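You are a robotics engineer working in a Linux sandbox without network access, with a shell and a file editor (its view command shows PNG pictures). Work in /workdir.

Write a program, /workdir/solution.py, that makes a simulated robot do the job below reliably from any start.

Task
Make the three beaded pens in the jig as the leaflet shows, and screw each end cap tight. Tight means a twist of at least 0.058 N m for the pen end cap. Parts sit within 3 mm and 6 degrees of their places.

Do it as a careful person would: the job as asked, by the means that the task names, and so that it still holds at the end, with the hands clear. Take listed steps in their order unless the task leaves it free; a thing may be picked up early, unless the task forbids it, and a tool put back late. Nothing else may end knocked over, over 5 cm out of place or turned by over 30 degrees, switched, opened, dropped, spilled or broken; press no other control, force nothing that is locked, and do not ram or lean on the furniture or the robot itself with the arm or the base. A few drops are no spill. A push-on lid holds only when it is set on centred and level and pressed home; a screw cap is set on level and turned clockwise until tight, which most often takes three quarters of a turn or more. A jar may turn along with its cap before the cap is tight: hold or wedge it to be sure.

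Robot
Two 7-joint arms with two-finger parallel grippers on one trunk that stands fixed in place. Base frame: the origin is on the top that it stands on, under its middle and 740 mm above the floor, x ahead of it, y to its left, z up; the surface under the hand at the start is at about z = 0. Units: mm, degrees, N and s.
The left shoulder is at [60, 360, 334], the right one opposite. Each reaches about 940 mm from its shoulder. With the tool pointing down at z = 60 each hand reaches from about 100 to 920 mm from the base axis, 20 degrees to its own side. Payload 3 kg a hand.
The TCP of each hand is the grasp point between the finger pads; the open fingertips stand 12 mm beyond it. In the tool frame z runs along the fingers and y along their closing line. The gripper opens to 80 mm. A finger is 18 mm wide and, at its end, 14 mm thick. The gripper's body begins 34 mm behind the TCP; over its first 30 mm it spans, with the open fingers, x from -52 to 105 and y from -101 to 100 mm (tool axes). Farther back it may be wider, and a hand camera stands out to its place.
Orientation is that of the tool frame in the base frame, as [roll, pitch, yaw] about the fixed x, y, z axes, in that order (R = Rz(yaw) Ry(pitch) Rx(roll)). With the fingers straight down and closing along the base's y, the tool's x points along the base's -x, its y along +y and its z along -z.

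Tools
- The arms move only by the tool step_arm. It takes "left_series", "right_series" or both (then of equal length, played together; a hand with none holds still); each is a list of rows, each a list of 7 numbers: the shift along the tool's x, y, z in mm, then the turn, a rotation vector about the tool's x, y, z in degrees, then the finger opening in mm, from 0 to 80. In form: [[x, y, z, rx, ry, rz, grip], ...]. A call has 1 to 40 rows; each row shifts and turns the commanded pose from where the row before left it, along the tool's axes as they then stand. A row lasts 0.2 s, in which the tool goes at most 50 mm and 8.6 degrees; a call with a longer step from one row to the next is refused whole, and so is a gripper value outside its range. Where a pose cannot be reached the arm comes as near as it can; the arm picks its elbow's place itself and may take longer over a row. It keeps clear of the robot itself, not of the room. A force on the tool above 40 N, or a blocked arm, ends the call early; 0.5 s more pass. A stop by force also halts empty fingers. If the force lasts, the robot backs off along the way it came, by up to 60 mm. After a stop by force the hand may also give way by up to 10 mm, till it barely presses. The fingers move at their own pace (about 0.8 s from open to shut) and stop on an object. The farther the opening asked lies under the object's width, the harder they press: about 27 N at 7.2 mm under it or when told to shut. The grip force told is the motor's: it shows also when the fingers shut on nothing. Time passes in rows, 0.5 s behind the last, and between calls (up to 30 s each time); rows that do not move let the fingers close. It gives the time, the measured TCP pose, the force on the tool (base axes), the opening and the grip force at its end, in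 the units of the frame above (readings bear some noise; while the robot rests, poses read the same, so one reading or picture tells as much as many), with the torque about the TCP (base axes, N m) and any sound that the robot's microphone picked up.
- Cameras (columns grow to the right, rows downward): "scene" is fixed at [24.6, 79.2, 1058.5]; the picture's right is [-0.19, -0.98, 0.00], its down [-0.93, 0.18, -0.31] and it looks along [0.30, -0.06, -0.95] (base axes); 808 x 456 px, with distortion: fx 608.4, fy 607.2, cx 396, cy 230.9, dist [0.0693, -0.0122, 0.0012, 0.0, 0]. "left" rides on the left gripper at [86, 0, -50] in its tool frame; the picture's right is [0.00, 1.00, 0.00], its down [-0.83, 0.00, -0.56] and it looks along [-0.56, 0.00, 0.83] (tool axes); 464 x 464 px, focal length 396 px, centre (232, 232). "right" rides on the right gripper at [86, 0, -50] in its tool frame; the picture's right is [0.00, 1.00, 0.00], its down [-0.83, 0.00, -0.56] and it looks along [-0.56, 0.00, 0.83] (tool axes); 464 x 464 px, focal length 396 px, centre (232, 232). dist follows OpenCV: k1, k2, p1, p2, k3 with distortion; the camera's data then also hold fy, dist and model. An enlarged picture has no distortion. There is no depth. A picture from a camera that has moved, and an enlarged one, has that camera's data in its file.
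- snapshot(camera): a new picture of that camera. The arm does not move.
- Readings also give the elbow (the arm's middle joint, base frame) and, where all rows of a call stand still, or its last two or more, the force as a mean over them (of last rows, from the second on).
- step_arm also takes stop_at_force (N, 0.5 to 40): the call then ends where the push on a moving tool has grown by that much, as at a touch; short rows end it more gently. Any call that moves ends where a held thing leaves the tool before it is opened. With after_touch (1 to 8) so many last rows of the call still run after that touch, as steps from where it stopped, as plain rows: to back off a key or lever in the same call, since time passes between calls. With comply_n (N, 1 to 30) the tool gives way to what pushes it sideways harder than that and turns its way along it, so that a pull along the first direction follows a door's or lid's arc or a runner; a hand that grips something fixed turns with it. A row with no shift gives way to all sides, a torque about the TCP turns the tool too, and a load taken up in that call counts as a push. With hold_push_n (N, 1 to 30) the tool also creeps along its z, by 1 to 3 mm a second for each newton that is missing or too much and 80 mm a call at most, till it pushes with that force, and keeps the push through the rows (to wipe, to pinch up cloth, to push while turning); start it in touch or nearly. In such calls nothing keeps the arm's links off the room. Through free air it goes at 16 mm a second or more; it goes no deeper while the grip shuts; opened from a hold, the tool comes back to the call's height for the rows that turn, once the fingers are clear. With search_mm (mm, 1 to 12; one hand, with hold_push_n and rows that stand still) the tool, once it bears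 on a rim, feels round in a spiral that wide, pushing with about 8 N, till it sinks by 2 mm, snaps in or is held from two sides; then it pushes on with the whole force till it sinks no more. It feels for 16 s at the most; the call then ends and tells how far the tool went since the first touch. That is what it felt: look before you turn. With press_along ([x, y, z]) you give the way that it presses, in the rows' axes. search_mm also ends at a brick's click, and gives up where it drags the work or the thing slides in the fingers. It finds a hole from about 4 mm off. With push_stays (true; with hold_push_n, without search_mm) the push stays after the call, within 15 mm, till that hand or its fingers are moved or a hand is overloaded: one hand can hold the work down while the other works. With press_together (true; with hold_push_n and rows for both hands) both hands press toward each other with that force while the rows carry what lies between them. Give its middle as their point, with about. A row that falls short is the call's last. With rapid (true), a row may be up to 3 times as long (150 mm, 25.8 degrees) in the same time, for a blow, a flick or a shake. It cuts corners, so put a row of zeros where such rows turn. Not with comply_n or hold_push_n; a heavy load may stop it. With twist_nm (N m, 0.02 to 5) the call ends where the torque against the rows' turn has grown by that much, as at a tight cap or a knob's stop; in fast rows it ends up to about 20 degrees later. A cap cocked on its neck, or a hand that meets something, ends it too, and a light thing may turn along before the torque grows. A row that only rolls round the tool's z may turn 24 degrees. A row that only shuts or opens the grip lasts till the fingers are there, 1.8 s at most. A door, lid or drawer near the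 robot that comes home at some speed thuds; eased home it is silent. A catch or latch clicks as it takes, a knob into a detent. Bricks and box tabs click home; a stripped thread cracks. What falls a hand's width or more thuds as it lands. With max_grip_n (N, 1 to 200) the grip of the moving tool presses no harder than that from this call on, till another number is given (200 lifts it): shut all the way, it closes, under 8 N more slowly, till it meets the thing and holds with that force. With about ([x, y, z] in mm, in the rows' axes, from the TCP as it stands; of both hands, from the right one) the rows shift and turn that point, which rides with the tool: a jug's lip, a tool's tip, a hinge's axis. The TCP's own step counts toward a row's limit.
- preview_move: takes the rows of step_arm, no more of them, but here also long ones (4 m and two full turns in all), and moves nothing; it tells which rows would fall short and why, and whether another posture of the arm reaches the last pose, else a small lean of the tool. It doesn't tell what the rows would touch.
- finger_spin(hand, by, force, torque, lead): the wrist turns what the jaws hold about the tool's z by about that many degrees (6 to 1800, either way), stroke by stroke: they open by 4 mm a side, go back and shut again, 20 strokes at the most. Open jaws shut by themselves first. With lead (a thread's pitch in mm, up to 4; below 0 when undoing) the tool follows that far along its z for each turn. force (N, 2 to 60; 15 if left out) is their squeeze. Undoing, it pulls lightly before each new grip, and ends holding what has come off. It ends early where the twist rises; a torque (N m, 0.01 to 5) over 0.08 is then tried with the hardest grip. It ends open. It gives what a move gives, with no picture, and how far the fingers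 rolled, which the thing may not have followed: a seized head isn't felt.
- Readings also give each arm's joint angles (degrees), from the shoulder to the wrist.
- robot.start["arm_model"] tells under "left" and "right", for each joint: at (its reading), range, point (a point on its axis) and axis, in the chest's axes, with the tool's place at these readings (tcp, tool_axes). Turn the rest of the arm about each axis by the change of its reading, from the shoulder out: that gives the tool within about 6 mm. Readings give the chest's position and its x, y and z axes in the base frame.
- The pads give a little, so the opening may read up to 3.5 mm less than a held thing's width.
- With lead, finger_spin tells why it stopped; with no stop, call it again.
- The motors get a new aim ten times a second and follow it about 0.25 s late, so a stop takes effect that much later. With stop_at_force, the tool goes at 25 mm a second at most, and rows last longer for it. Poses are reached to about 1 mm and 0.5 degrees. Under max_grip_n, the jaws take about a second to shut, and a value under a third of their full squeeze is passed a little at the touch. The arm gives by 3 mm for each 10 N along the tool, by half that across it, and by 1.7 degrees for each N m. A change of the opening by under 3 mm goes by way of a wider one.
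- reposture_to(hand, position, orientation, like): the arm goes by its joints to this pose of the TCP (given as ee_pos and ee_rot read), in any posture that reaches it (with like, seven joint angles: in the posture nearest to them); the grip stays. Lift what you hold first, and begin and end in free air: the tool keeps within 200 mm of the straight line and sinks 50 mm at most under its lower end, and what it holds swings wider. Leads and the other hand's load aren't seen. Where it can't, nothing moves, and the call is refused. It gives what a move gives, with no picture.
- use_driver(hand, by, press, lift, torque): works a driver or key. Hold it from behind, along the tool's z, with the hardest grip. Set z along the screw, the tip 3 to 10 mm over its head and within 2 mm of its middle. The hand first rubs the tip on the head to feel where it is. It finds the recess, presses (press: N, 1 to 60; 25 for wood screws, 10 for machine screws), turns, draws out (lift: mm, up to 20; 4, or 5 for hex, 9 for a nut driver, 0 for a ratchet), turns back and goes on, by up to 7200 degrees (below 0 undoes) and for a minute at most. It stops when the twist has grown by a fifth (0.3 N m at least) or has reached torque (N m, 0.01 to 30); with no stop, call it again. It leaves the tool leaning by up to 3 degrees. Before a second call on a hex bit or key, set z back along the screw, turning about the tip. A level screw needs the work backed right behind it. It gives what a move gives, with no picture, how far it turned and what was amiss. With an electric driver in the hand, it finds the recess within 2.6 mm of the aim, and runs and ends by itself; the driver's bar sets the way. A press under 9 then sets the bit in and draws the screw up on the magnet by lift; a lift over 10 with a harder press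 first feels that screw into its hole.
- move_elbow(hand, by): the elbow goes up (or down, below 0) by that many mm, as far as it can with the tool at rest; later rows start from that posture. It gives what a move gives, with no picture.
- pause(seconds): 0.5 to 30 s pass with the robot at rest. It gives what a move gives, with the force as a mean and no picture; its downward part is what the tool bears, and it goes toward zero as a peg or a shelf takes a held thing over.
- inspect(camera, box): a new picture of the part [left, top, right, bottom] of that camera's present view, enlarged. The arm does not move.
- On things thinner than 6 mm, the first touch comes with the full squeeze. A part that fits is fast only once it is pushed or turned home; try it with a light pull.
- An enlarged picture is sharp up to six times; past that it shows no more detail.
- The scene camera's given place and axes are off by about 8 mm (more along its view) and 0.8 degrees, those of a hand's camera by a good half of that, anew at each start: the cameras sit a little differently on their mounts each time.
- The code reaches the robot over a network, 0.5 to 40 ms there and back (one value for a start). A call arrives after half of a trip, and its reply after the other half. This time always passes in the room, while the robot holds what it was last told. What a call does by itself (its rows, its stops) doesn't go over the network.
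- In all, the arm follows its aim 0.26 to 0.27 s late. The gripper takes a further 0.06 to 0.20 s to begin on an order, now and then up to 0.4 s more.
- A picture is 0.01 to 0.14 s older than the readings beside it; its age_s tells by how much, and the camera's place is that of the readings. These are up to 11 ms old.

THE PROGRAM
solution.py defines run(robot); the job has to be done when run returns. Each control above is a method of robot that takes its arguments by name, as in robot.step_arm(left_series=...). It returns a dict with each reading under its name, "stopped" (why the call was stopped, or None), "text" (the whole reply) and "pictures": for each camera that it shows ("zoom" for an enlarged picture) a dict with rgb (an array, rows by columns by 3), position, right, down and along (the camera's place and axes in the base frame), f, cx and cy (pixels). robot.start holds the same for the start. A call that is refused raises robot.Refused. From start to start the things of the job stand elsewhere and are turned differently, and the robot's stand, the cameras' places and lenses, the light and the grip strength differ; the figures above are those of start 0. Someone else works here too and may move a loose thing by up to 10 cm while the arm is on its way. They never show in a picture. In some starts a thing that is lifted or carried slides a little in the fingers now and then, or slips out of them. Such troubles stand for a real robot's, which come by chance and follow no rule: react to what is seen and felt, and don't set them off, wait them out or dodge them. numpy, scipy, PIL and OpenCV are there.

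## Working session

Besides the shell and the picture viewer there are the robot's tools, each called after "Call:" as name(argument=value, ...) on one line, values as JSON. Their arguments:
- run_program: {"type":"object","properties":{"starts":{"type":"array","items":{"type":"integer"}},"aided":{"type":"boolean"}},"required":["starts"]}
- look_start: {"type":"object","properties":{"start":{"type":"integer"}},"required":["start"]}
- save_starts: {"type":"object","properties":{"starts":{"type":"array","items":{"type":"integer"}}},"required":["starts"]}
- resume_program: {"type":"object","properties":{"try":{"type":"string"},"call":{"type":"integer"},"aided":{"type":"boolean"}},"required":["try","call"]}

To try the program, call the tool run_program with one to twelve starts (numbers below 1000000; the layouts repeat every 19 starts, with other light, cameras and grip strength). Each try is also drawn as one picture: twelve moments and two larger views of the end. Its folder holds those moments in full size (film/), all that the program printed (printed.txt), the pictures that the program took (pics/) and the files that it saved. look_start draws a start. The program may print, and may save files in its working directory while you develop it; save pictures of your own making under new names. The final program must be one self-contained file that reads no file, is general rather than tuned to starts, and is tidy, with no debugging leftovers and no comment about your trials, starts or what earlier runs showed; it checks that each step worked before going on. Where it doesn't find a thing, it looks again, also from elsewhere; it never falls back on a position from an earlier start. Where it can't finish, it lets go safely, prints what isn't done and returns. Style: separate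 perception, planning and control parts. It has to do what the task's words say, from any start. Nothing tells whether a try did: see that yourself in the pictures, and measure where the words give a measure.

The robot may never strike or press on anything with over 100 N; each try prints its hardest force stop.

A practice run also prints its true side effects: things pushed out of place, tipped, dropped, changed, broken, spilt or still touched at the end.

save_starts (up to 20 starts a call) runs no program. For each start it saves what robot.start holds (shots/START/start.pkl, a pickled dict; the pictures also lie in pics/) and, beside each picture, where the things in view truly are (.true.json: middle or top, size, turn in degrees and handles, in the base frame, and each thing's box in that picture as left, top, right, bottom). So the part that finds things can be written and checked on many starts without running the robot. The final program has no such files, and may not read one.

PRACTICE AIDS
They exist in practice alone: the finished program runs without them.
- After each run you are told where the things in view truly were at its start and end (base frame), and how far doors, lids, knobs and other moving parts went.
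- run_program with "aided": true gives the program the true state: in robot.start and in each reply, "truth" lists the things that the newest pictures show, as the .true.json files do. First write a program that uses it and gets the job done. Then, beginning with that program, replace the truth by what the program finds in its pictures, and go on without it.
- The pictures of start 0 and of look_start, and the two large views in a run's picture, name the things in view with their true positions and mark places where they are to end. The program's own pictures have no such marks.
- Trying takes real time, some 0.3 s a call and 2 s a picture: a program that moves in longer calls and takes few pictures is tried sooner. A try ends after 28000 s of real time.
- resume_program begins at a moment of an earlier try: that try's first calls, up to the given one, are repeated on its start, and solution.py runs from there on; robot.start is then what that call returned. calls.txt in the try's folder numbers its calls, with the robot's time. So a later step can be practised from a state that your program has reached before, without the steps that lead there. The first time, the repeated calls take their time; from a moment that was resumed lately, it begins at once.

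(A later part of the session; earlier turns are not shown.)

```bash
cd /workdir; wc -l src/*.py; cat src/a_head.py src/b1_camera.py src/b2_fit.py
```

```text
   111 src/a_head.py
   142 src/b1_camera.py
   223 src/b2_fit.py
   168 src/b3_shapes.py
   254 src/b4_scene.py
   230 src/b5_survey.py
   368 src/c_plan.py
   206 src/d_arm.py
   266 src/e_cell.py
   300 src/f_job.py
  2268 total
"""Makes three beaded pens in their jig and screws their end caps tight.

Units are mm, degrees, N and s; places are given in the robot's base frame.
The file has four parts: perception, planning, control and the job itself.
"""
from dataclasses import dataclass, field, replace
from heapq import merge
from itertools import islice, product

import cv2
import numpy as np
from scipy import fft, ndimage, optimize
from scipy.spatial.transform import Rotation

UP = np.array([0.0, 0.0, 1.0])
CAMERA_AT = np.array([86.0, 0.0, -50.0])            # hand camera, tool frame; its axes are right, down, along
CAMERA_AXES = np.array([[0.0, -0.8269, -0.5623], [1.0, 0.0, 0.0], [0.0, -0.5623, 0.8269]])
CAMERA_DOWN_TILT = 34.0                             # the tool's tilt that makes it look straight down


class Setback(Exception):
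    """A step did not work; it can be tried again."""


class Dropped(Setback):
    """The part that was held is no longer in the fingers."""


def unit(v):
    v = np.asarray(v, float)
    return v / np.sqrt((v * v).sum(-1, keepdims=True) + 1e-24)


def cross(a, b):
    a, b = np.asarray(a), np.asarray(b)
    return a[..., [1, 2, 0]] * b[..., [2, 0, 1]] - a[..., [2, 0, 1]] * b[..., [1, 2, 0]]


def wrap(angle, period=360.0):
    return (angle + period / 2) % period - period / 2


def heading(yaw):
    angle = np.radians(yaw)
    return np.stack([np.cos(angle), np.sin(angle), 0.0 * angle], -1)


def bearing(v):
    return float(np.degrees(np.arctan2(v[1], v[0])))


def turn(rotvec):
    return Rotation.from_rotvec(rotvec, degrees=True).as_matrix()


def rotvec_of(matrix):
    return Rotation.from_matrix(matrix).as_rotvec(degrees=True)


def angle_between(a, b):
    return float(np.degrees(np.arccos(np.clip(unit(a) @ unit(b), -1.0, 1.0))))


def turn_onto(a, b):
    """The least turn that takes one direction to another."""
    return turn(angle_between(a, b) * unit(cross(a, b)))


def tool_axes(yaw, tilt):
    """Tool frame with a level closing line. At tilt 0 the fingers point down and the
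    camera looks toward the yaw; a positive tilt raises the camera."""
    ahead, across = heading(yaw), heading(np.add(yaw, 90))
    c, s = np.cos(np.radians(tilt))[..., None], np.sin(np.radians(tilt))[..., None]
    return np.stack([s * UP - c * ahead, across, -c * UP - s * ahead], -1)


@dataclass(frozen=True)
class Pose:
    """A tool pose. The yaw is not wrapped, so that it also tells the way round."""
    p: np.ndarray
    yaw: float
    tilt: float = 0.0

    @property
    def R(self):
        return tool_axes(self.yaw, self.tilt)

    def shifted(self, shift):
        return replace(self, p=self.p + shift)

    def raised(self, dz):
        return self.shifted(dz * UP)

    def at_height(self, z):
        return self.raised(z - self.p[2])

    def toward(self, other, share):
        return Pose(self.p + share * (other.p - self.p), self.yaw + share * (other.yaw - self.yaw),
                    self.tilt + share * (other.tilt - self.tilt))

    def near(self, other):
        return np.linalg.norm(self.p - other.p) < 30 and abs(self.yaw - other.yaw) < 12 and abs(self.tilt - other.tilt) < 4

    @staticmethod
    def putting(point, place, yaw, tilt):
        """The pose that puts a point of the tool frame at a place."""
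        return Pose(place - tool_axes(yaw, tilt) @ point, yaw, tilt)

    @staticmethod
    def looking_at(place, yaw, tilt, distance):
        return Pose.putting(CAMERA_AT + distance * CAMERA_AXES[:, 2], np.asarray(place, float), yaw, tilt)


# ======================================================================================
# Perception: cameras
# ======================================================================================

class Camera:
    """A hand camera: how far it sits off its nominal mount (shift and turn, own axes), how
    well that is known, and how far its arm's frame lies off the common one."""

    def __init__(self):
        self.error, self.doubt, self.arm_offset = np.zeros(6), 9.0, np.zeros(3)


class View:
    """One picture together with the poses of its camera and of the tool that bears it."""

    def __init__(self, picture, camera, opening):
        self.rgb, self.camera, self.opening = np.asarray(picture["rgb"], np.uint8), camera, opening
        self.f, self.centre = float(picture["f"]), np.array([picture["cx"], picture["cy"]]) - 0.5
        u, _, vt = np.linalg.svd(np.column_stack([picture["right"], picture["down"], picture["along"]]))
        self.nominal = np.array(picture["position"], float), u @ vt
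        self.place()

    def place(self):
        position, axes = self.nominal
        self.eye = position + self.camera.arm_offset + axes @ self.camera.error[:3]
        self.axes = axes @ turn(self.camera.error[3:])
        self.tool_R = axes @ CAMERA_AXES.T
        self.tool_p = position + self.camera.arm_offset - self.tool_R @ CAMERA_AT

    def depth(self, points):
        return (np.asarray(points, float) - self.eye) @ self.axes[:, 2]

    def project(self, points):
        local = (np.asarray(points, float) - self.eye) @ self.axes
        return self.centre + self.f * local[..., :2] / np.maximum(local[..., 2:], 1.0)

    def rays(self, pixels):
        flat = (np.asarray(pixels, float) - self.centre) / self.f
        return unit(np.concatenate([flat, np.ones_like(flat[..., :1])], -1) @ self.axes.T)

    def on_level(self, pixels, z):
        rays = self.rays(pixels)
        return self.eye + rays * ((z - self.eye[2]) / np.minimum(rays[..., 2:], -1e-3))

    def shows(self, points):
        """Whether these points lie in the picture with no finger before them."""
        pixels, doubt = self.project(points), self.camera.doubt
        inside = ((pixels >= 2) & (pixels <= np.array(self.rgb.shape[1::-1]) - 3)).all(-1)
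        eye, ray = (self.eye - self.tool_p) @ self.tool_R, (points - self.eye) @ self.tool_R
        inward, onward = np.maximum(-ray[..., 0], 1e-6), np.maximum(ray[..., 2], 1e-6)
        enter = (eye[0] - 9.0 - doubt) / inward
        leave = np.minimum(np.minimum((eye[0] + 11.0) / inward, (12.0 + doubt - eye[2]) / onward), 1.0)
        return inside & ((leave < enter) | (np.abs(eye[1] + leave * ray[..., 1]) < self.opening / 2 - doubt))


def match_features(views):
    """Pairs of views with the pixels at which both show the same spots."""
    sift, found = cv2.SIFT_create(900, contrastThreshold=0.015, enable_precise_upscale=True), []
    for view in views:
        rows, columns = np.indices(view.rgb.shape[:2])
        mask = view.shows(view.eye + 400 * view.rays(np.dstack([columns, rows]))).astype(np.uint8)
        points, descriptors = sift.detectAndCompute(cv2.cvtColor(view.rgb, cv2.COLOR_RGB2GRAY), mask)
        found.append((np.array([point.pt for point in points]), descriptors))
    pairs = []
    for i, (points_i, descriptors_i) in enumerate(found):
        for j, (points_j, descriptors_j) in enumerate(found[:i]):
            if min(len(points_i), len(points_j)) < 8 or np.linalg.norm(views[i].eye - views[j].eye) < 40:
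                continue
            good = np.array([(a.queryIdx, a.trainIdx) for a, b in cv2.BFMatcher().knnMatch(descriptors_i, descriptors_j, k=2)
                             if a.distance < 0.75 * b.distance])
            if len(good) >= 6:
                pairs.append((views[i], views[j], points_i[good[:, 0]], points_j[good[:, 1]]))
    return pairs


def epipolar_errors(a, b, pixels_a, pixels_b):
    base, rays_b = unit(b.eye - a.eye), b.rays(pixels_b)
    normal_a, normal_b = cross(base, a.rays(pixels_a)), cross(base, rays_b)
    return a.f * (normal_a * rays_b).sum(1) / np.sqrt((normal_a ** 2 + normal_b ** 2).sum(1))


def triangulate(a, b, pixels_a, pixels_b):
    rays_a, rays_b = a.rays(pixels_a), b.rays(pixels_b)
    across = cross(rays_a, rays_b)
    reach = (cross(b.eye - a.eye, rays_b) * across).sum(1) / np.maximum((across ** 2).sum(1), 1e-9)
    return a.eye + rays_a * reach[:, None]


def calibrate(cameras, views):
    """Finds the two cameras' errors from spots seen in several views. Returns those spots."""
    pairs = match_features(views)
    spread = np.array(2 * [12.0, 12.0, 12.0, 1.0, 1.0, 1.0] + 3 * [0.7])

    def errors(x):
        for camera, error, sign in zip(cameras, (x[:6], x[6:12]), (0.5, -0.5)):
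            camera.error, camera.arm_offset = error, sign * x[12:]
        for view in views:
            view.place()
        return [epipolar_errors(*pair) for pair in pairs]

    x = np.zeros(15)
    for scale in (5.0, 2.0, 0.8, 0.4, 0.25):
        kept = [np.abs(error) < 4 * scale for error in errors(x)]
        pairs = [(a, b, pa[keep], pb[keep]) for (a, b, pa, pb), keep in zip(pairs, kept) if keep.sum() >= 5]
        x = optimize.least_squares(lambda x: np.concatenate([*errors(x), 0.25 * x / spread]), x,
                                   loss="soft_l1", f_scale=scale, max_nfev=4).x
    errors(x)
    for camera in cameras:
        camera.doubt = 3.0
    return np.vstack([np.zeros((0, 3))] + [triangulate(*pair) for pair in pairs])


def calibrate_near(camera, sightings, middle):
    """Refines a camera's error from close views of known places, given as (view, place,
    pixel). The places may be turned together about their middle. Returns whether they agree."""
    start, spread = np.concatenate([camera.error, camera.arm_offset, [0.0]]), np.array([3, 3, 3, 0.5, 0.5, 0.5, 2, 2, 2, 1])

    def errors(x):
        camera.error, camera.arm_offset, R = x[:6], x[6:9], turn(x[9] * UP)
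        for view, _, _ in sightings:
            view.place()
        return np.concatenate([(view.project(middle + R @ (place - middle)) - pixel) * view.depth(place) / view.f
                               for view, place, pixel in sightings] + [0.15 * (x - start) / spread])

    x = optimize.least_squares(errors, start, loss="soft_l1", f_scale=0.2).x
    agree = np.abs(errors(x)).mean() < 0.6
    errors(x if agree else start)
    camera.doubt = 0.8 if agree else camera.doubt
    return agree


def stitch(whole, quarters):
    """One fine picture from the enlarged quarters of a picture, evened out to its brightness."""
    rows = np.asarray(whole["rgb"]).shape[0] // 2
    evened = []
    for (i, j), quarter in zip(product((0, 1), repeat=2), quarters):
        wanted = np.asarray(whole["rgb"])[i * rows:(i + 1) * rows, j * rows:(j + 1) * rows].mean((0, 1))
        rgb = np.asarray(quarter["rgb"], np.float32)
        evened.append(np.clip(rgb * wanted / np.maximum(rgb.mean((0, 1)), 1.0), 0, 255).astype(np.uint8))
    return {**quarters[0], "rgb": np.vstack([np.hstack(evened[:2]), np.hstack(evened[2:])])}


# ======================================================================================
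# Perception: fitting the edges of a known shape to pictures
# ======================================================================================

@dataclass
class Lines:
    """Edge samples: places, directions, the normals of the two faces that meet there, and
    the weight of a sample when it is an outline (one face seen) or a crease (both seen)."""
    at: np.ndarray
    along: np.ndarray
    face_a: np.ndarray
    face_b: np.ndarray
    outline: np.ndarray
    crease: np.ndarray

    @staticmethod
    def through(corners, face_a, face_b, outline, crease, step=1.0):
        """Samples a chain of corners; the normals are given once or for each link."""
        corners = np.asarray(corners, float)
        links = np.diff(corners, axis=0)
        lengths = np.linalg.norm(links, axis=1)
        marks = np.concatenate([[0.0], np.cumsum(lengths)])
        count = max(1, round(marks[-1] / step))
        spots = (np.arange(count) + 0.5) * marks[-1] / count
        i = np.searchsorted(marks, spots) - 1
        faces = [np.broadcast_to(unit(face), links.shape)[i] for face in (face_a, face_b)]
        weights = [np.full(count, weight * marks[-1] / count) for weight in (outline, crease)]
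        return Lines(corners[i] + unit(links[i]) * (spots - marks[i])[:, None], unit(links[i]), *faces, *weights)

    @staticmethod
    def join(parts):
        return Lines(*(np.concatenate([getattr(part, name) for part in parts]) for name in Lines.__annotations__))


class Shape:
    """A rigid shape: convex bodies give outlines, lines give all other edges."""

    def __init__(self, bodies=(), lines=(), hides=None):
        self.bodies, self.lines, self.hides = bodies, Lines.join(lines) if lines else None, hides
        self.points = np.vstack([*bodies, *([self.lines.at] if lines else [])])

    def about(self, point):
        """The same shape with its origin at a point of it."""
        hides = self.hides and (lambda at, sight: self.hides(at + point, sight))
        return Shape([body - point for body in self.bodies], [replace(self.lines, at=self.lines.at - point)], hides)

    def edges(self, eye):
        """Places, directions and weights of the edges seen from the eye (own frame)."""
        found = [self.outline_of(body, eye) for body in self.bodies]
        if self.lines:
            lines, sight = self.lines, unit(eye - self.lines.at)
            a, b = (lines.face_a * sight).sum(1), (lines.face_b * sight).sum(1)
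            weight = np.where(np.minimum(a, b) > 0.06, lines.crease, np.where(a * b < 0, lines.outline, 0.0))
            weight = weight * np.linalg.norm(cross(lines.along, sight), axis=1)
            found.append((lines.at[weight > 0], lines.along[weight > 0], weight[weight > 0]))
        at, along, weight = (np.concatenate(column) for column in zip(*found))
        if self.hides:
            seen = ~self.hides(at, unit(eye - at))
            at, along, weight = at[seen], along[seen], weight[seen]
        return at, along, weight

    @staticmethod
    def outline_of(body, eye, step=1.0):
        sight = unit(body.mean(0) - eye)
        side = unit(cross(sight, [0.6, 0.64, 0.48]))
        flat = (body - eye) @ np.column_stack([side, cross(sight, side)]) / ((body - eye) @ sight)[:, None]
        flat *= np.linalg.norm(body.mean(0) - eye)
        loop = cv2.convexHull(flat.astype(np.float32), returnPoints=False)[:, 0]
        loop = np.append(loop, loop[0])
        marks = np.concatenate([[0.0], np.cumsum(np.linalg.norm(np.diff(flat[loop], axis=0), axis=1))])
        spots = np.arange(0.5 * step, marks[-1], step)
        i = np.searchsorted(marks, spots) - 1
        links = body[loop[i + 1]] - body[loop[i]]
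        share = (spots - marks[i]) / (marks[i + 1] - marks[i])
        return body[loop[i]] + links * share[:, None], unit(links), np.full(len(spots), step)


def sample(image, pixels, border=cv2.BORDER_CONSTANT):
    pixels = np.asarray(pixels, np.float32)
    flat = pixels.reshape(-1, pixels.shape[-2], 2) if pixels.ndim > 2 else pixels[None]
    values = cv2.remap(image, flat, None, cv2.INTER_LINEAR, borderMode=border)
    return values.reshape(pixels.shape[:-1] + image.shape[2:])


def sharp_gradients(rgb, blur=1.0, shown=None):
    """Colour gradients without the soft ones of shadows and wood grain, scaled so that 1
    is what just stands out from the picture's own grain."""
    tone = np.sqrt(rgb.astype(np.float32) + 12.0)
    band = cv2.GaussianBlur(tone, (0, 0), blur) - cv2.GaussianBlur(tone, (0, 0), 2.6 * blur)
    gx, gy = (cv2.Scharr(band, cv2.CV_32F, dx, 1 - dx, scale=blur / 32) for dx in (1, 0))
    sizes = np.sqrt((gx ** 2 + gy ** 2).sum(2))
    floor = max(3.5 * np.percentile(sizes[::3, ::3] if shown is None or not shown.any() else sizes[shown], 35), 0.02)
    return gx / floor, gy / floor


def edge_field(gx, gy, faint=2.0):
    """Complex picture: its size tells how clearly an edge is there (0 to 1), its angle is
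    twice that of the edge's normal."""
    xx, yy, xy = (gx * gx).sum(2), (gy * gy).sum(2), (gx * gy).sum(2)
    return (xx - yy + 2j * xy) / (xx + yy + faint ** 2)


class Patch:
    """The part of a view round a place, made ready for edge fitting."""
    FINEST_MM = 0.11

    def __init__(self, view, place, reach):
        self.view = view
        mm_per_px, size = max(view.depth(place), 50.0) / view.f, np.array(view.rgb.shape[1::-1])
        low = np.clip(np.floor(view.project(place) - 1.25 * reach / mm_per_px), 0, size - 24).astype(int)
        high = np.clip(np.ceil(view.project(place) + 1.25 * reach / mm_per_px), low + 24, size).astype(int)
        crop = view.rgb[low[1]:high[1], low[0]:high[0]]
        self.zoom = min(1.0, mm_per_px / self.FINEST_MM)
        self.rgb = cv2.resize(crop, None, fx=self.zoom, fy=self.zoom, interpolation=cv2.INTER_AREA)
        self.low, self.mm_per_px = low, mm_per_px / self.zoom
        self.gx, self.gy = sharp_gradients(self.rgb)

    def project(self, points):
        return (self.view.project(points) - self.low + 0.5) * self.zoom - 0.5

    def edges_of(self, shape, p, R):
        """The shape's visible edges: places in space, pixels, normals, weights."""
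        at, along, weight = shape.edges(R.T @ (self.view.eye - p))
        at, along = p + at @ R.T, along @ R.T
        shown = self.view.shows(at)
        at, along, weight = at[shown], along[shown], weight[shown]
        pixels = self.project(at)
        tangent = unit(self.project(at + 0.1 * along) - pixels)
        return at, pixels, np.column_stack([-tangent[:, 1], tangent[:, 0]]), weight

    def nearest_edges(self, pixels, normals, reach_mm):
        """For each sample the offset (mm) along its normal to the likeliest edge of the
        same direction, and how clear that edge is (0 to 1)."""
        reach = max(reach_mm / self.mm_per_px, 1.0)
        steps = np.arange(-np.ceil(2 * reach), np.ceil(2 * reach) + 0.1, 0.5 if reach < 3 else 1.0)
        spots = pixels[:, None] + steps[:, None] * normals[:, None]
        gx, gy = sample(self.gx, spots), sample(self.gy, spots)
        across = ((gx * normals[:, None, :1] + gy * normals[:, None, 1:]) ** 2).sum(2)
        total = (gx ** 2 + gy ** 2).sum(2) + 1e-9
        size = np.sqrt(across)
        before, here, after = size[:, :-2], size[:, 1:-1], size[:, 2:]
        around = ndimage.maximum_filter1d(size, int(7 / (steps[1] - steps[0])) | 1, axis=1)[:, 1:-1]
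        clear = ((across / total) ** 4 * across / (across + 2.0))[:, 1:-1] * np.minimum(1.0, (here / (0.6 * around + 1e-9)) ** 2)
        clear = clear * ((here >= before) & (here >= after))
        offset = steps[1:-1] + 0.5 * (steps[1] - steps[0]) * (after - before) / np.maximum(2 * here - before - after, 1e-6)
        worth = clear * np.exp(-0.5 * np.minimum(offset / reach, 9.0) ** 2)
        rows, best = np.arange(len(pixels)), worth.argmax(1)
        return np.where(worth[rows, best] > 0, offset[rows, best], 0.0) * self.mm_per_px, worth[rows, best]


@dataclass
class Fit:
    p: np.ndarray
    R: np.ndarray
    support: float = 0.0        # share of the shape's edges that the pictures show
    evidence: float = 0.0       # length of shown edges less that of missing ones


def refine(shape, patches, p, R, spread=(5, 5, 5, 30, 30, 30), frame=np.eye(3), reaches=(1.0, 0.7, 0.5, 0.35, 0.25, 0.2)):
    """Moves the shape onto the pictures' edges. The spread (shifts and turns about the
    frame's axes) tells how far it may be from the pose given."""
    stiffness = 1.0 / np.square(np.maximum(spread, 1e-3))
    moved = np.zeros(6)
    for reach in reaches:
        normal, right = np.diag(stiffness), -stiffness * moved
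        for patch in patches:
            at, pixels, normals, weight = patch.edges_of(shape, p, R)
            if len(at):
                offset, worth = patch.nearest_edges(pixels, normals, reach)
                view = patch.view
                flat = (view.project(at) - view.centre) / view.f
                pull = np.column_stack([normals, -(normals * flat).sum(1)]) @ view.axes.T
                pull *= (view.f * patch.zoom * patch.mm_per_px / view.depth(at))[:, None]
                slope = np.hstack([pull @ frame, np.radians(cross(at - p, pull)) @ frame])
                trust = weight * worth / 0.3 ** 2
                normal, right = normal + slope.T @ (slope * trust[:, None]), right + slope.T @ (trust * offset)
        step = np.linalg.solve(normal, right)
        moved += step
        p, R = p + frame @ step[:3], turn(frame @ step[3:]) @ R
    return judge(shape, patches, p, R)


def judge(shape, patches, p, R, reach=0.22):
    shown = total = 0.0
    for patch in patches:
        _, pixels, normals, weight = patch.edges_of(shape, p, R)
        if len(weight):
            shown += weight @ patch.nearest_edges(pixels, normals, reach)[1]
            total += weight.sum()
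    return Fit(p, R, shown / max(total, 1e-6), (shown - 0.35 * total) / len(patches))


def best_fit(shape, patches, starts, **how):
    return max((refine(shape, patches, p, R, **how) for p, R in starts), key=lambda fit: fit.evidence)


def search(shape, patches, p, turns, shifts, keep):
    """Tries each of the turns at each of the shifts from p. Returns the best poses."""
    scores = np.zeros((len(turns), len(shifts)))
    for patch in patches:
        shrink = min(1.0, patch.mm_per_px / 0.45)
        field_ = edge_field(patch.gx, patch.gy)
        coarse = cv2.resize(np.dstack([field_.real, field_.imag]).astype(np.float32), None, fx=shrink, fy=shrink,
                            interpolation=cv2.INTER_AREA)
        coarse = cv2.GaussianBlur(coarse, (0, 0), 0.9) * max(1.0, 0.6 / shrink)
        moves = np.round((patch.project(p + shifts) - patch.project(p)) * shrink).astype(int)
        pad = np.abs(moves).max() + 1
        padded = np.pad(coarse[..., 0] + 1j * coarse[..., 1], pad).astype(np.complex64)
        moves, which = np.unique(moves @ [1, padded.shape[1]], return_inverse=True)
        for k, R in enumerate(turns):
            _, pixels, normals, weight = patch.edges_of(shape, p, R)
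            cells = np.clip(np.round((pixels + 0.5) * shrink - 0.5).astype(int), 0, np.array(coarse.shape[1::-1]) - 1) + pad
            wanted = (weight * (normals[:, 0] - 1j * normals[:, 1]) ** 2).astype(np.complex64)
            found = np.einsum("i,ij", wanted, padded.ravel()[(cells @ [1, padded.shape[1]])[:, None] + moves])
            scores[k] += (found.real - 0.2 * weight.sum())[which]
    return [(p + shifts[scores[k].argmax()], turns[k]) for k in np.argsort(-scores.max(1))[:keep]]


def shift_grid(reach, step, heights):
    across = np.arange(-reach, reach + 1e-6, step)
    return np.array(np.meshgrid(across, across, heights)).reshape(3, -1).T
```

```bash
cd /workdir; cat src/b3_shapes.py src/b4_scene.py
```

```text
# ======================================================================================
# Perception: the shapes of the things
# ======================================================================================

BOARD_TOP, HOLDER_TOP, PLATE_TOP, SOCKET_TOP = 8.0, 38.0, 12.0, 48.0
LEAFLET_HALF, LEAFLET_TOP, LEAFLET_SLOPE = 210.0, 265.0, 1.732
BARREL_HALF, COLLAR_TOP = 69.0, 11.0
SOCKETS_AT = np.array([[u, 8.0, SOCKET_TOP] for u in (-60.0, 0.0, 60.0)])       # in the jig's frame
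LABELS_AT = np.array([[u, -27.0, PLATE_TOP] for u in (-60.0, 0.0, 60.0)])
HOLDERS_AT = np.array([[45.0, v, BOARD_TOP] for v in (-60.0, 0.0, 60.0)])       # in the barrel board's frame
PEGS_AT = np.array([[u, v, BOARD_TOP] for u in (-60.0, 0.0, 60.0) for v in (-84.0, -28.0, 28.0, 84.0)])


def circle(radius, z, sides=24, start=0.0):
    angles = np.radians(start + 360.0 * np.arange(sides + 1) / sides)
    return np.column_stack([radius * np.cos(angles), radius * np.sin(angles), np.full(sides + 1, float(z))])


def turned_body(profile, sides=32):
    return np.vstack([circle(radius, z, sides)[:-1] for radius, z in profile])


def ring(radius, z, slope_a, slope_b, crease, outline=0.0, sides=24):
    """A circular edge between two faces whose normals rise by the slopes given."""
    outward = circle(1.0, 0.0, sides, 180.0 / sides)[:-1]
    faces = [outward * np.cos(np.radians(slope)) + UP * np.sin(np.radians(slope)) for slope in (slope_a, slope_b)]
    return Lines.through(circle(radius, z, sides), *faces, outline, crease)


def ridges(low, high, sides, crease, outline=0.0):
    """The lengthwise edges of a faceted body between two (radius, z) levels."""
    slope = np.arctan2(low[0] - high[0], high[1] - low[1])
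    faces = circle(np.cos(slope), np.sin(slope), sides, -180.0 / sides)
    return [Lines.through([a, b], faces[i], faces[i + 1], outline, crease)
            for i, (a, b) in enumerate(zip(circle(*low, sides)[:-1], circle(*high, sides)[:-1]))]


def round_bead_shape():
    profile = [(8.25 * np.cos(a), 8.25 * np.sin(a)) for a in np.radians(np.linspace(-64, 64, 17))]
    holes = [ring(radius, end * z, end * 90, end * 90, weight)
             for end in (-1, 1) for radius, z, weight in ((2.3, 6.0, 0.8), (3.4, 7.6, 0.8))]
    return Shape([turned_body(profile)], holes)


def wooden_bead_shape():
    profile = [(9.0 - 2.0 * (z / 11) ** 2, z) for z in np.linspace(-11, 11, 9)]
    ends = [edge for end in (-1, 1) for edge in (ring(7.0, end * 11, end * 90, end * 20, 1.0),
                                                 ring(3.35, end * 11, end * 90, end * 90, 1.5))]
    return Shape([turned_body(profile)], ends)


def lantern_shape():
    band, tip = (10.45, 4.05), (5.25, 10.8)
    lines = ridges((band[0], -band[1]), band, 8, 0.5) + ridges(band, tip, 8, 0.5)
    lines += ridges((tip[0], -tip[1]), (band[0], -band[1]), 8, 0.5)
    for end in (-1, 1):
        lines += [ring(band[0], end * band[1], 0, end * 37, 0.5, sides=8), ring(tip[0], end * tip[1], end * 37, end * 90, 1.0, sides=8),
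                  ring(3.2, end * tip[1], end * 90, end * 90, 1.0, sides=8)]
    return Shape([turned_body([(radius, end * z) for end in (-1, 1) for radius, z in (band, tip)], 8)], lines)


def cap_shape():
    profile = [(6.35, -7.5), (6.35, 3.7), (3.95, 6.5), (1.6, 7.2), (0.1, 7.4)]
    return Shape([turned_body(profile)], [ring(6.35, 3.7, 0, 45, 1.0), ring(6.35, 1.0, 0, 0, 0.6), ring(3.95, 6.5, 45, 72, 0.8),
                                          ring(6.35, -7.5, 0, -90, 1.0), ring(3.0, -7.5, -90, -90, 1.0)])


def daisy_shape():
    """The hole runs along z and the faces look along y."""
    half = 4.8

    def petal_radius(angle):
        return 9.05 + 2.3 * np.abs(np.cos(4 * angle))

    def hides(at, sight):
        x, y, z = np.moveaxis(at[:, None] + sight[:, None] * np.array([1.5, 3.0, 5.0, 8.0])[:, None], 2, 0)
        return ((np.abs(y) < half - 0.2) & (np.hypot(x, z) < petal_radius(np.arctan2(z, x)) - 0.5)).any(1)

    angles = np.radians(np.linspace(0, 360, 97))
    rim = petal_radius(angles)[:, None] * np.column_stack([np.cos(angles), 0 * angles, np.sin(angles)])
    rim[:, 2] = np.clip(rim[:, 2], -11, 11)
    face = np.array([0.0, 1.0, 0.0])
    sides = unit(cross(face, np.diff(rim, axis=0)))
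    lines = [Lines.through([corner - half * face, corner + half * face], sides[i - 1], sides[i], *((0.0, 0.3) if i % 12 == 6 else (1.0, 0.0)))
             for i, corner in enumerate(rim[:-1])]
    for end in (-1, 1):
        lines += [Lines.through(rim + end * half * face, end * face, sides, 1.0, 0.45),
                  Lines.through(circle(3.7, end * half)[:, [0, 2, 1]], end * face, end * face, 0.0, 0.8),
                  ring(2.2, end * 10.75, end * 90, end * 90, 2.5)]
    return Shape(lines=lines, hides=hides)


def barrel_shape(sunk=0.0, beaded=0.0):
    """About its middle; a corner points along x. It may stand in a hole that deep and carry
    beads that high."""
    def hides(at, sight):
        rises = np.array([[0.0], [0.15], [0.3], [0.5], [0.75], [1.0]]) * (COLLAR_TOP + beaded - at[:, 2])
        ahead = at + sight * (rises / np.maximum(sight[:, 2], 0.05))[..., None]
        within = np.hypot(ahead[..., 0], ahead[..., 1]) < 9.0
        return (within & (ahead[..., 2] >= COLLAR_TOP) & (rises > 0)).any(0)

    foot, shoulder = (6.35, max(sunk - BARREL_HALF, -55.0)), (6.35, 6.1)
    bodies = [turned_body([(1.5, COLLAR_TOP + 2), (1.5, BARREL_HALF - 1.1), (0.7, BARREL_HALF)], 16),
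              turned_body([(5.77, 6.1), (5.77, 9.7), (4.9, COLLAR_TOP)])]
    lines = [*ridges(foot, shoulder, 6, 0.5, 1.0), ring(*shoulder, 0, 90, 1.0, sides=6),
             ring(4.9, COLLAR_TOP, 40, 90, 0.7), ring(0.7, BARREL_HALF, 55, 90, 2.0, sides=12)]
    if not sunk:
        lines += [ring(*foot, 0, -30, 0.5, 1.5, sides=6), ring(4.0, -60.0, -20, -60, 0.0, 1.5)]
    return Shape(bodies, lines, hides if beaded else None)


def directions(step, lowest):
    """Frames whose z axes cover the sphere from straight up down to the given tilt."""
    frames = []
    for tilt in np.arange(0.0, lowest + 1, step):
        span = 180.0 if tilt == lowest == 90 else 360.0
        count = max(1, round(span * np.sin(np.radians(tilt)) / step))
        frames += [turn(tilt * heading(yaw)) for yaw in np.arange(count) * span / count]
    return frames


def spun(frames, angles):
    return [frame @ turn(angle * UP) for frame in frames for angle in angles]


def daisy_turns(step, rolls):
    """Standing on its petals, leaning or flat; turned by half a petal or more about its face's middle."""
    ways = [(0, step, rolls), (30, 2 * step, rolls[:2]), (60, 2 * step, rolls[:2]), (90, 180, np.arange(0, rolls[-1] + 12, 11.25))]
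    return [turn(yaw * UP) @ turn([lean, 0, 0]) @ turn([0, roll, 0])
            for lean, every, some in ways for yaw in range(0, 360 if lean % 90 else 180, every) for roll in some]


def rectangle(half_x, half_y, z, centre=(0.0, 0.0)):
    return np.array([[centre[0] + sx * half_x, centre[1] + sy * half_y, z] for sx, sy in ((1, -1), (1, 1), (-1, 1), (-1, -1), (1, -1))])


def slab(half_x, half_y, top):
    outward = circle(1.0, 0.0, 4)[:-1]
    return Lines.through(rectangle(half_x, half_y, top), UP, outward, 1.0, 0.7, step=3.0)


def printed(corners):
    return Lines.through(corners, UP, UP, 0.0, 1.0, step=3.0)


def board_shape(half_x, half_y):
    return Shape(lines=[slab(half_x, half_y, BOARD_TOP), printed(rectangle(half_x - 8, half_y - 8, BOARD_TOP))])


def socket_shape():
    """About the middle of its mouth; a corner points along x."""
    low, high = (11.8, PLATE_TOP - SOCKET_TOP), (11.8, 0.0)
    return Shape(lines=[*ridges(low, high, 6, 0.4, 1.0), ring(*high, 0, 90, 1.0, 1.0, sides=6), ring(*low, 0, -90, 0.0, 0.4, sides=6)])


def jig_shape():
    return Shape(lines=[slab(95.0, 42.5, PLATE_TOP)] + [printed(rectangle(18.0, 8.0, PLATE_TOP, at[:2])) for at in LABELS_AT])


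def leaflet_shape():
    """About the middle of the foot of its face, which leans back along x."""
    top = np.array([LEAFLET_TOP / LEAFLET_SLOPE, 0.0, LEAFLET_TOP])
    side, face = np.array([0.0, 1.0, 0.0]), [-LEAFLET_SLOPE, 0.0, 1.0]
    paper = [top - LEAFLET_HALF * side, -LEAFLET_HALF * side, LEAFLET_HALF * side, top + LEAFLET_HALF * side]
    frames = [[y * side + 0.04 * top, y * side + 0.85 * top] for y in (10.0 - LEAFLET_HALF, LEAFLET_HALF - 10.0)]
    return Shape(lines=[Lines.through(corners, face, face, 0.0, 1.0, step=3.0) for corners in [paper, *frames]])


# ======================================================================================
# Perception: what is known of the scene
# ======================================================================================

@dataclass(frozen=True, eq=False)
class Kind:
    """A kind of part. Its own z runs along its hole, or along a barrel toward the rod's tip."""
    name: str
    shape: Shape
    turns: tuple                # the ways it may lie: roughly, and finely
    radius: float
    length: float
    colours: tuple
    period: float = 0.0         # it looks the same when turned by this much; 0 if round
    flats: tuple = ()           # the bearings, in its own frame, across which it can be gripped; () for any
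    reversible: bool = True


ROUND = Kind("round bead", round_bead_shape(), (directions(45, 90), directions(15, 90)), 8.25, 15.0,
             ("red", "orange", "yellow", "green", "blue", "purple", "pink", "black"))
WOODEN = Kind("wooden bead", wooden_bead_shape(), (directions(30, 90), directions(18, 90)), 9.0, 22.0, ("brown",))
LANTERN = Kind("lantern bead", lantern_shape(), tuple(spun(directions(step, 90), (0, 15, 30)) for step in (45, 18)), 10.5, 22.0,
               ("gold",), 45.0, (22.5, 67.5, 112.5, 157.5))
DAISY = Kind("daisy bead", daisy_shape(), (daisy_turns(15, (0, 22.5)), daisy_turns(10, np.arange(0, 180, 22.5))), 11.3, 22.0,
             ("white",), 180.0, (90.0, 0.0))
CAP = Kind("end cap", cap_shape(), (directions(36, 180), directions(18, 180)), 6.35, 15.0, ("chrome",), reversible=False)
BARREL = Kind("barrel", barrel_shape(), (), 6.65, 2 * BARREL_HALF, ("pink", "teal", "black"), 60.0, reversible=False)


@dataclass(frozen=True, eq=False)
class Flat:
    """A flat piece of furniture: its looks, the yaws that it may have, and its size."""
    shape: Shape
    yaws: range
    half: tuple
    top: float


PEG_BOARD = Flat(board_shape(100, 120), range(-90, 90, 3), (100, 120), BOARD_TOP)
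BARREL_BOARD = Flat(board_shape(100, 100), range(-45, 45, 3), (100, 100), BOARD_TOP)
JIG = Flat(jig_shape(), range(0, 360, 4), (95, 42.5), PLATE_TOP)
FLATS = (PEG_BOARD, BARREL_BOARD, JIG)

COLOURS = {  # hue, its spread, then the ranges of saturation and value
    "red": (-4, 7, 0.5, 1.0, 0.3, 1.0), "orange": (38, 6, 0.4, 1.0, 0.5, 1.0), "yellow": (53, 6, 0.3, 1.0, 0.5, 1.0),
    "green": (146, 12, 0.3, 1.0, 0.25, 1.0), "teal": (174, 12, 0.15, 1.0, 0.2, 1.0), "blue": (206, 12, 0.3, 1.0, 0.3, 1.0),
    "purple": (283, 14, 0.3, 1.0, 0.25, 1.0), "pink": (332, 12, 0.12, 0.62, 0.5, 1.0), "black": (0, 999, 0.0, 1.0, 0.0, 0.24),
    "brown": (20, 12, 0.1, 0.8, 0.12, 0.75), "gold": (39, 10, 0.35, 0.95, 0.35, 1.0), "white": (0, 999, 0.0, 0.25, 0.55, 1.0),
    "chrome": (0, 999, 0.0, 0.35, 0.25, 1.0)}


def colour_at(views, place, radius):
    """Hue, saturation and value of what the views show round a place."""
    spots = shift_grid(radius, radius / 4, [0.0])[:, :2]
    spots = spots[np.hypot(*spots.T) <= radius]
    rgb = np.median([sample(view.rgb, view.project(place + spots @ view.axes.T[:2])) for view in views], axis=(0, 1))
    return cv2.cvtColor(np.float32([[rgb / 255]]), cv2.COLOR_RGB2HSV)[0, 0]


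def colour_misfit(hsv, name):
    """About 1 at the edge of what passes for the named colour."""
    hue, spread, *ranges = COLOURS[name]
    beyond = [max(low - x, x - high, 0.0) / 0.06 for x, low, high in zip(hsv[1:], ranges[::2], ranges[1::2])]
    return float(np.linalg.norm([wrap(hsv[0] - hue) / spread, *beyond]))


@dataclass(frozen=True)
class Column:
    """An obstacle that stands on the table: a rectangle grown by a radius, up to a top
    that may rise along its own x."""
    at: np.ndarray
    top: float
    radius: float = 0.0
    half: tuple = (0.0, 0.0)
    yaw: float = 0.0
    slope: float = 0.0

    def distance(self, points):
        (c, s, _), dx, dy = heading(self.yaw), points[..., 0] - self.at[0], points[..., 1] - self.at[1]
        x = c * dx + s * dy
        u, v = np.abs(x) - self.half[0], np.abs(c * dy - s * dx) - self.half[1]
        beside = np.hypot(np.maximum(u, 0), np.maximum(v, 0)) + np.minimum(np.maximum(u, v), 0) - self.radius
        above = (points[..., 2] - self.top - self.slope * np.clip(x, -self.half[0], self.half[0])) / np.hypot(1, self.slope)
        return np.hypot(np.maximum(beside, 0), np.maximum(above, 0)) + np.minimum(np.maximum(beside, above), 0)


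UNSEEN = [Column(np.array([300.0, 0.0]), 170.0, 0.0, (300.0, 800.0)),       # what to keep above before anything is known
          Column(np.array([750.0, 0.0]), 275.0, 0.0, (250.0, 800.0))]


def distance_to(columns, points, horizon=60.0):
    """How far each point is from the nearest column, up to the horizon."""
    flat = points.reshape(-1, 3)
    low, high = flat.min(0), flat.max(0)
    nearest = np.full(points.shape[:-1], horizon, np.float32)
    for column in columns:
        gap = np.linalg.norm(np.clip(column.at[:2], low[:2], high[:2]) - column.at[:2]) - np.hypot(*column.half) - column.radius
        if max(gap, low[2] - column.top - column.slope * column.half[0]) < horizon:
            nearest = np.minimum(nearest, column.distance(points))
    return nearest


def in_sight(columns, eye, place, girth=4.0, skip=14.0):
    steps = np.arange(skip, max(np.linalg.norm(eye - place) - 20, skip + 1), 4.0)
    return distance_to(columns, place + steps[:, None] * unit(eye - place), 2 * girth + 1).min() > girth


@dataclass(eq=False)
class Part:
    kind: Kind
    p: np.ndarray
    R: np.ndarray
    hsv: np.ndarray
    support: float = 0.0
    examined: bool = False      # whether it has been seen from close by

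    @property
    def axis(self):
        return self.R[:, 2]

    @property
    def tip(self):
        return self.p + self.kind.length / 2 * self.axis

    @property
    def ends(self):
        return np.array([2 * self.p - self.tip, self.tip])

    @property
    def sure(self):
        return self.kind is BARREL or self.support > 0.48

    @property
    def lean(self):
        """How far it is from standing upright."""
        angle = angle_between(self.axis, UP)
        return min(angle, 180 - angle) if self.kind.reversible else angle

    def carried(self, p, R):
        """The part as it lies when its frame of reference is at that pose."""
        return replace(self, p=p + R @ self.p, R=R @ self.R)

    def seen_from(self, p, R):
        return replace(self, p=(self.p - p) @ R, R=R.T @ self.R)

    def columns(self):
        points = self.p + self.kind.shape.points @ self.R.T
        if self.kind is BARREL and self.axis[2] > 0.9:
            return [Column(self.p, self.p[2] + COLLAR_TOP, 8.0), Column(self.tip, self.tip[2], 2.0)]
        centre, size, yaw = cv2.minAreaRect(points[:, :2].astype(np.float32))
        radius = 0.5 * min(size) * (1.0 if self.kind is ROUND or self.axis[2] > 0.95 else 0.4)
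        return [Column(np.array(centre), points[:, 2].max(), radius, (size[0] / 2 - radius, size[1] / 2 - radius), yaw)]


@dataclass(eq=False)
class Pen:
    """One of the jig's three places and what has been put there, from the barrel up."""
    colour: str
    index: int
    stack: list = field(default_factory=list)
    barrel: Part = None

    @property
    def beaded(self):
        return sum(kind.length for kind in self.stack if kind not in (BARREL, CAP))

    def seat(self, kind, below=None):
        """How far above the barrel's middle a part's middle lies, on top of all or of so many parts."""
        return BARREL_HALF + 1.0 if kind is CAP else COLLAR_TOP + sum(bead.length for bead in self.stack[1:below]) + kind.length / 2


@dataclass(eq=False)
class Scene:
    fixed: list                 # the robot's own feet
    peg_board: Fit = None
    barrel_board: Fit = None
    jig: Fit = None
    leaflet: Fit = None
    pens: list = field(default_factory=list)
    parts: list = field(default_factory=list)

    def socket(self, pen):
        return self.jig.p + self.jig.R @ SOCKETS_AT[pen.index]

    def holders(self):
        return self.barrel_board.p + HOLDERS_AT @ self.barrel_board.R.T

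    @property
    def flats(self):
        return [self.peg_board, self.barrel_board, self.jig]

    def slabs(self):
        return [Column(fit.p, model.top, 0.0, model.half, bearing(fit.R[:, 0])) for fit, model in zip(self.flats, FLATS) if fit]

    def shift(self, index, new):
        """Notes that one of the flat things has been moved, with what stands on it."""
        old, slab = self.flats[index], self.slabs()[index]
        for part in self.parts + [pen.barrel for pen in self.pens if pen.barrel]:
            if slab.distance(part.p * [1, 1, 0]) < 0:
                moved = part.seen_from(old.p, old.R).carried(new.p, new.R)
                part.p, part.R = moved.p, moved.R
        old.p, old.R = new.p, new.R

    def level(self, place):
        """The height of what one would stand a thing on there."""
        return max([slab.top for slab in self.slabs() if slab.distance(place * [1, 1, 0]) < 0], default=0.0)

    def pegs(self):
        pegs = self.peg_board.p + PEGS_AT @ self.peg_board.R.T
        pins = self.barrel_board.p + (HOLDERS_AT * [-1, 1, 1]) @ self.barrel_board.R.T
        return ([Column(at, 13.0, 4.8) for at in pegs] + [Column(at, 27.0, 1.8) for at in pegs]
                + [Column(at, 14.0, 1.5) for at in pins])

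    def tall_furniture(self):
        run, yaw = LEAFLET_TOP / LEAFLET_SLOPE, bearing(self.leaflet.R[:, 0])
        return [*self.fixed, *(Column(at, HOLDER_TOP, 12.0) for at in self.holders()),
                *(Column(self.socket(pen), SOCKET_TOP, 12.0) for pen in self.pens),
                Column(self.leaflet.p + run / 2 * heading(yaw), LEAFLET_TOP / 2, 0.0, (run / 2, LEAFLET_HALF + 5), yaw, LEAFLET_SLOPE),
                Column(self.leaflet.p + (run + 20) * heading(yaw), LEAFLET_TOP, 0.0, (22, LEAFLET_HALF + 5), yaw)]

    def pen_columns(self, pen):
        if not pen.barrel:
            return []
        top = pen.barrel.p[2] + COLLAR_TOP + pen.beaded
        capped = [Column(pen.barrel.tip, pen.barrel.tip[2] + 11, 7.0)]
        return pen.barrel.columns() + [Column(pen.barrel.p, top, 12.0)] * (pen.beaded > 0) + capped * (CAP in pen.stack)

    def obstacles(self, but=None):
        """Everything that stands on the table and its slabs, but for the given part."""
        if not self.pens:
            return [*self.fixed, *UNSEEN]
        return [*self.pegs(), *self.tall_furniture(),
                *(column for part in self.parts if part is not but and part.sure for column in part.columns()),
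                *(column for pen in self.pens for column in self.pen_columns(pen))]

    def screens(self, but=None):
        """The obstacles that are tall enough to hide a part."""
        return [column for column in self.obstacles(but) if column.top > 35]

    def candidates(self, kind, colour):
        """The loose parts that pass for what is asked, the likeliest first."""
        parts = [part for part in self.parts if part.kind is kind]
        misfits = np.array([[colour_misfit(part.hsv, name) for name in kind.colours] for part in parts]).reshape(len(parts), len(kind.colours))
        if len(kind.colours) > 1:
            rows, columns = optimize.linear_sum_assignment(np.minimum(misfits, 3.0) ** 2 - [[part.support] for part in parts] if parts else misfits)
            return [parts[i] for i, j in zip(rows, columns) if kind.colours[j] == colour and misfits[i, j] < 2.5]
        return sorted(parts, key=lambda part: -part.support)

    def lookalikes(self, colour):
        """The small parts of about that colour which have only been seen from afar."""
        parts = [part for part in self.parts if part.kind is not BARREL and not part.examined and colour_misfit(part.hsv, colour) < 2.5]
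        return sorted(parts, key=lambda part: part.support)
```

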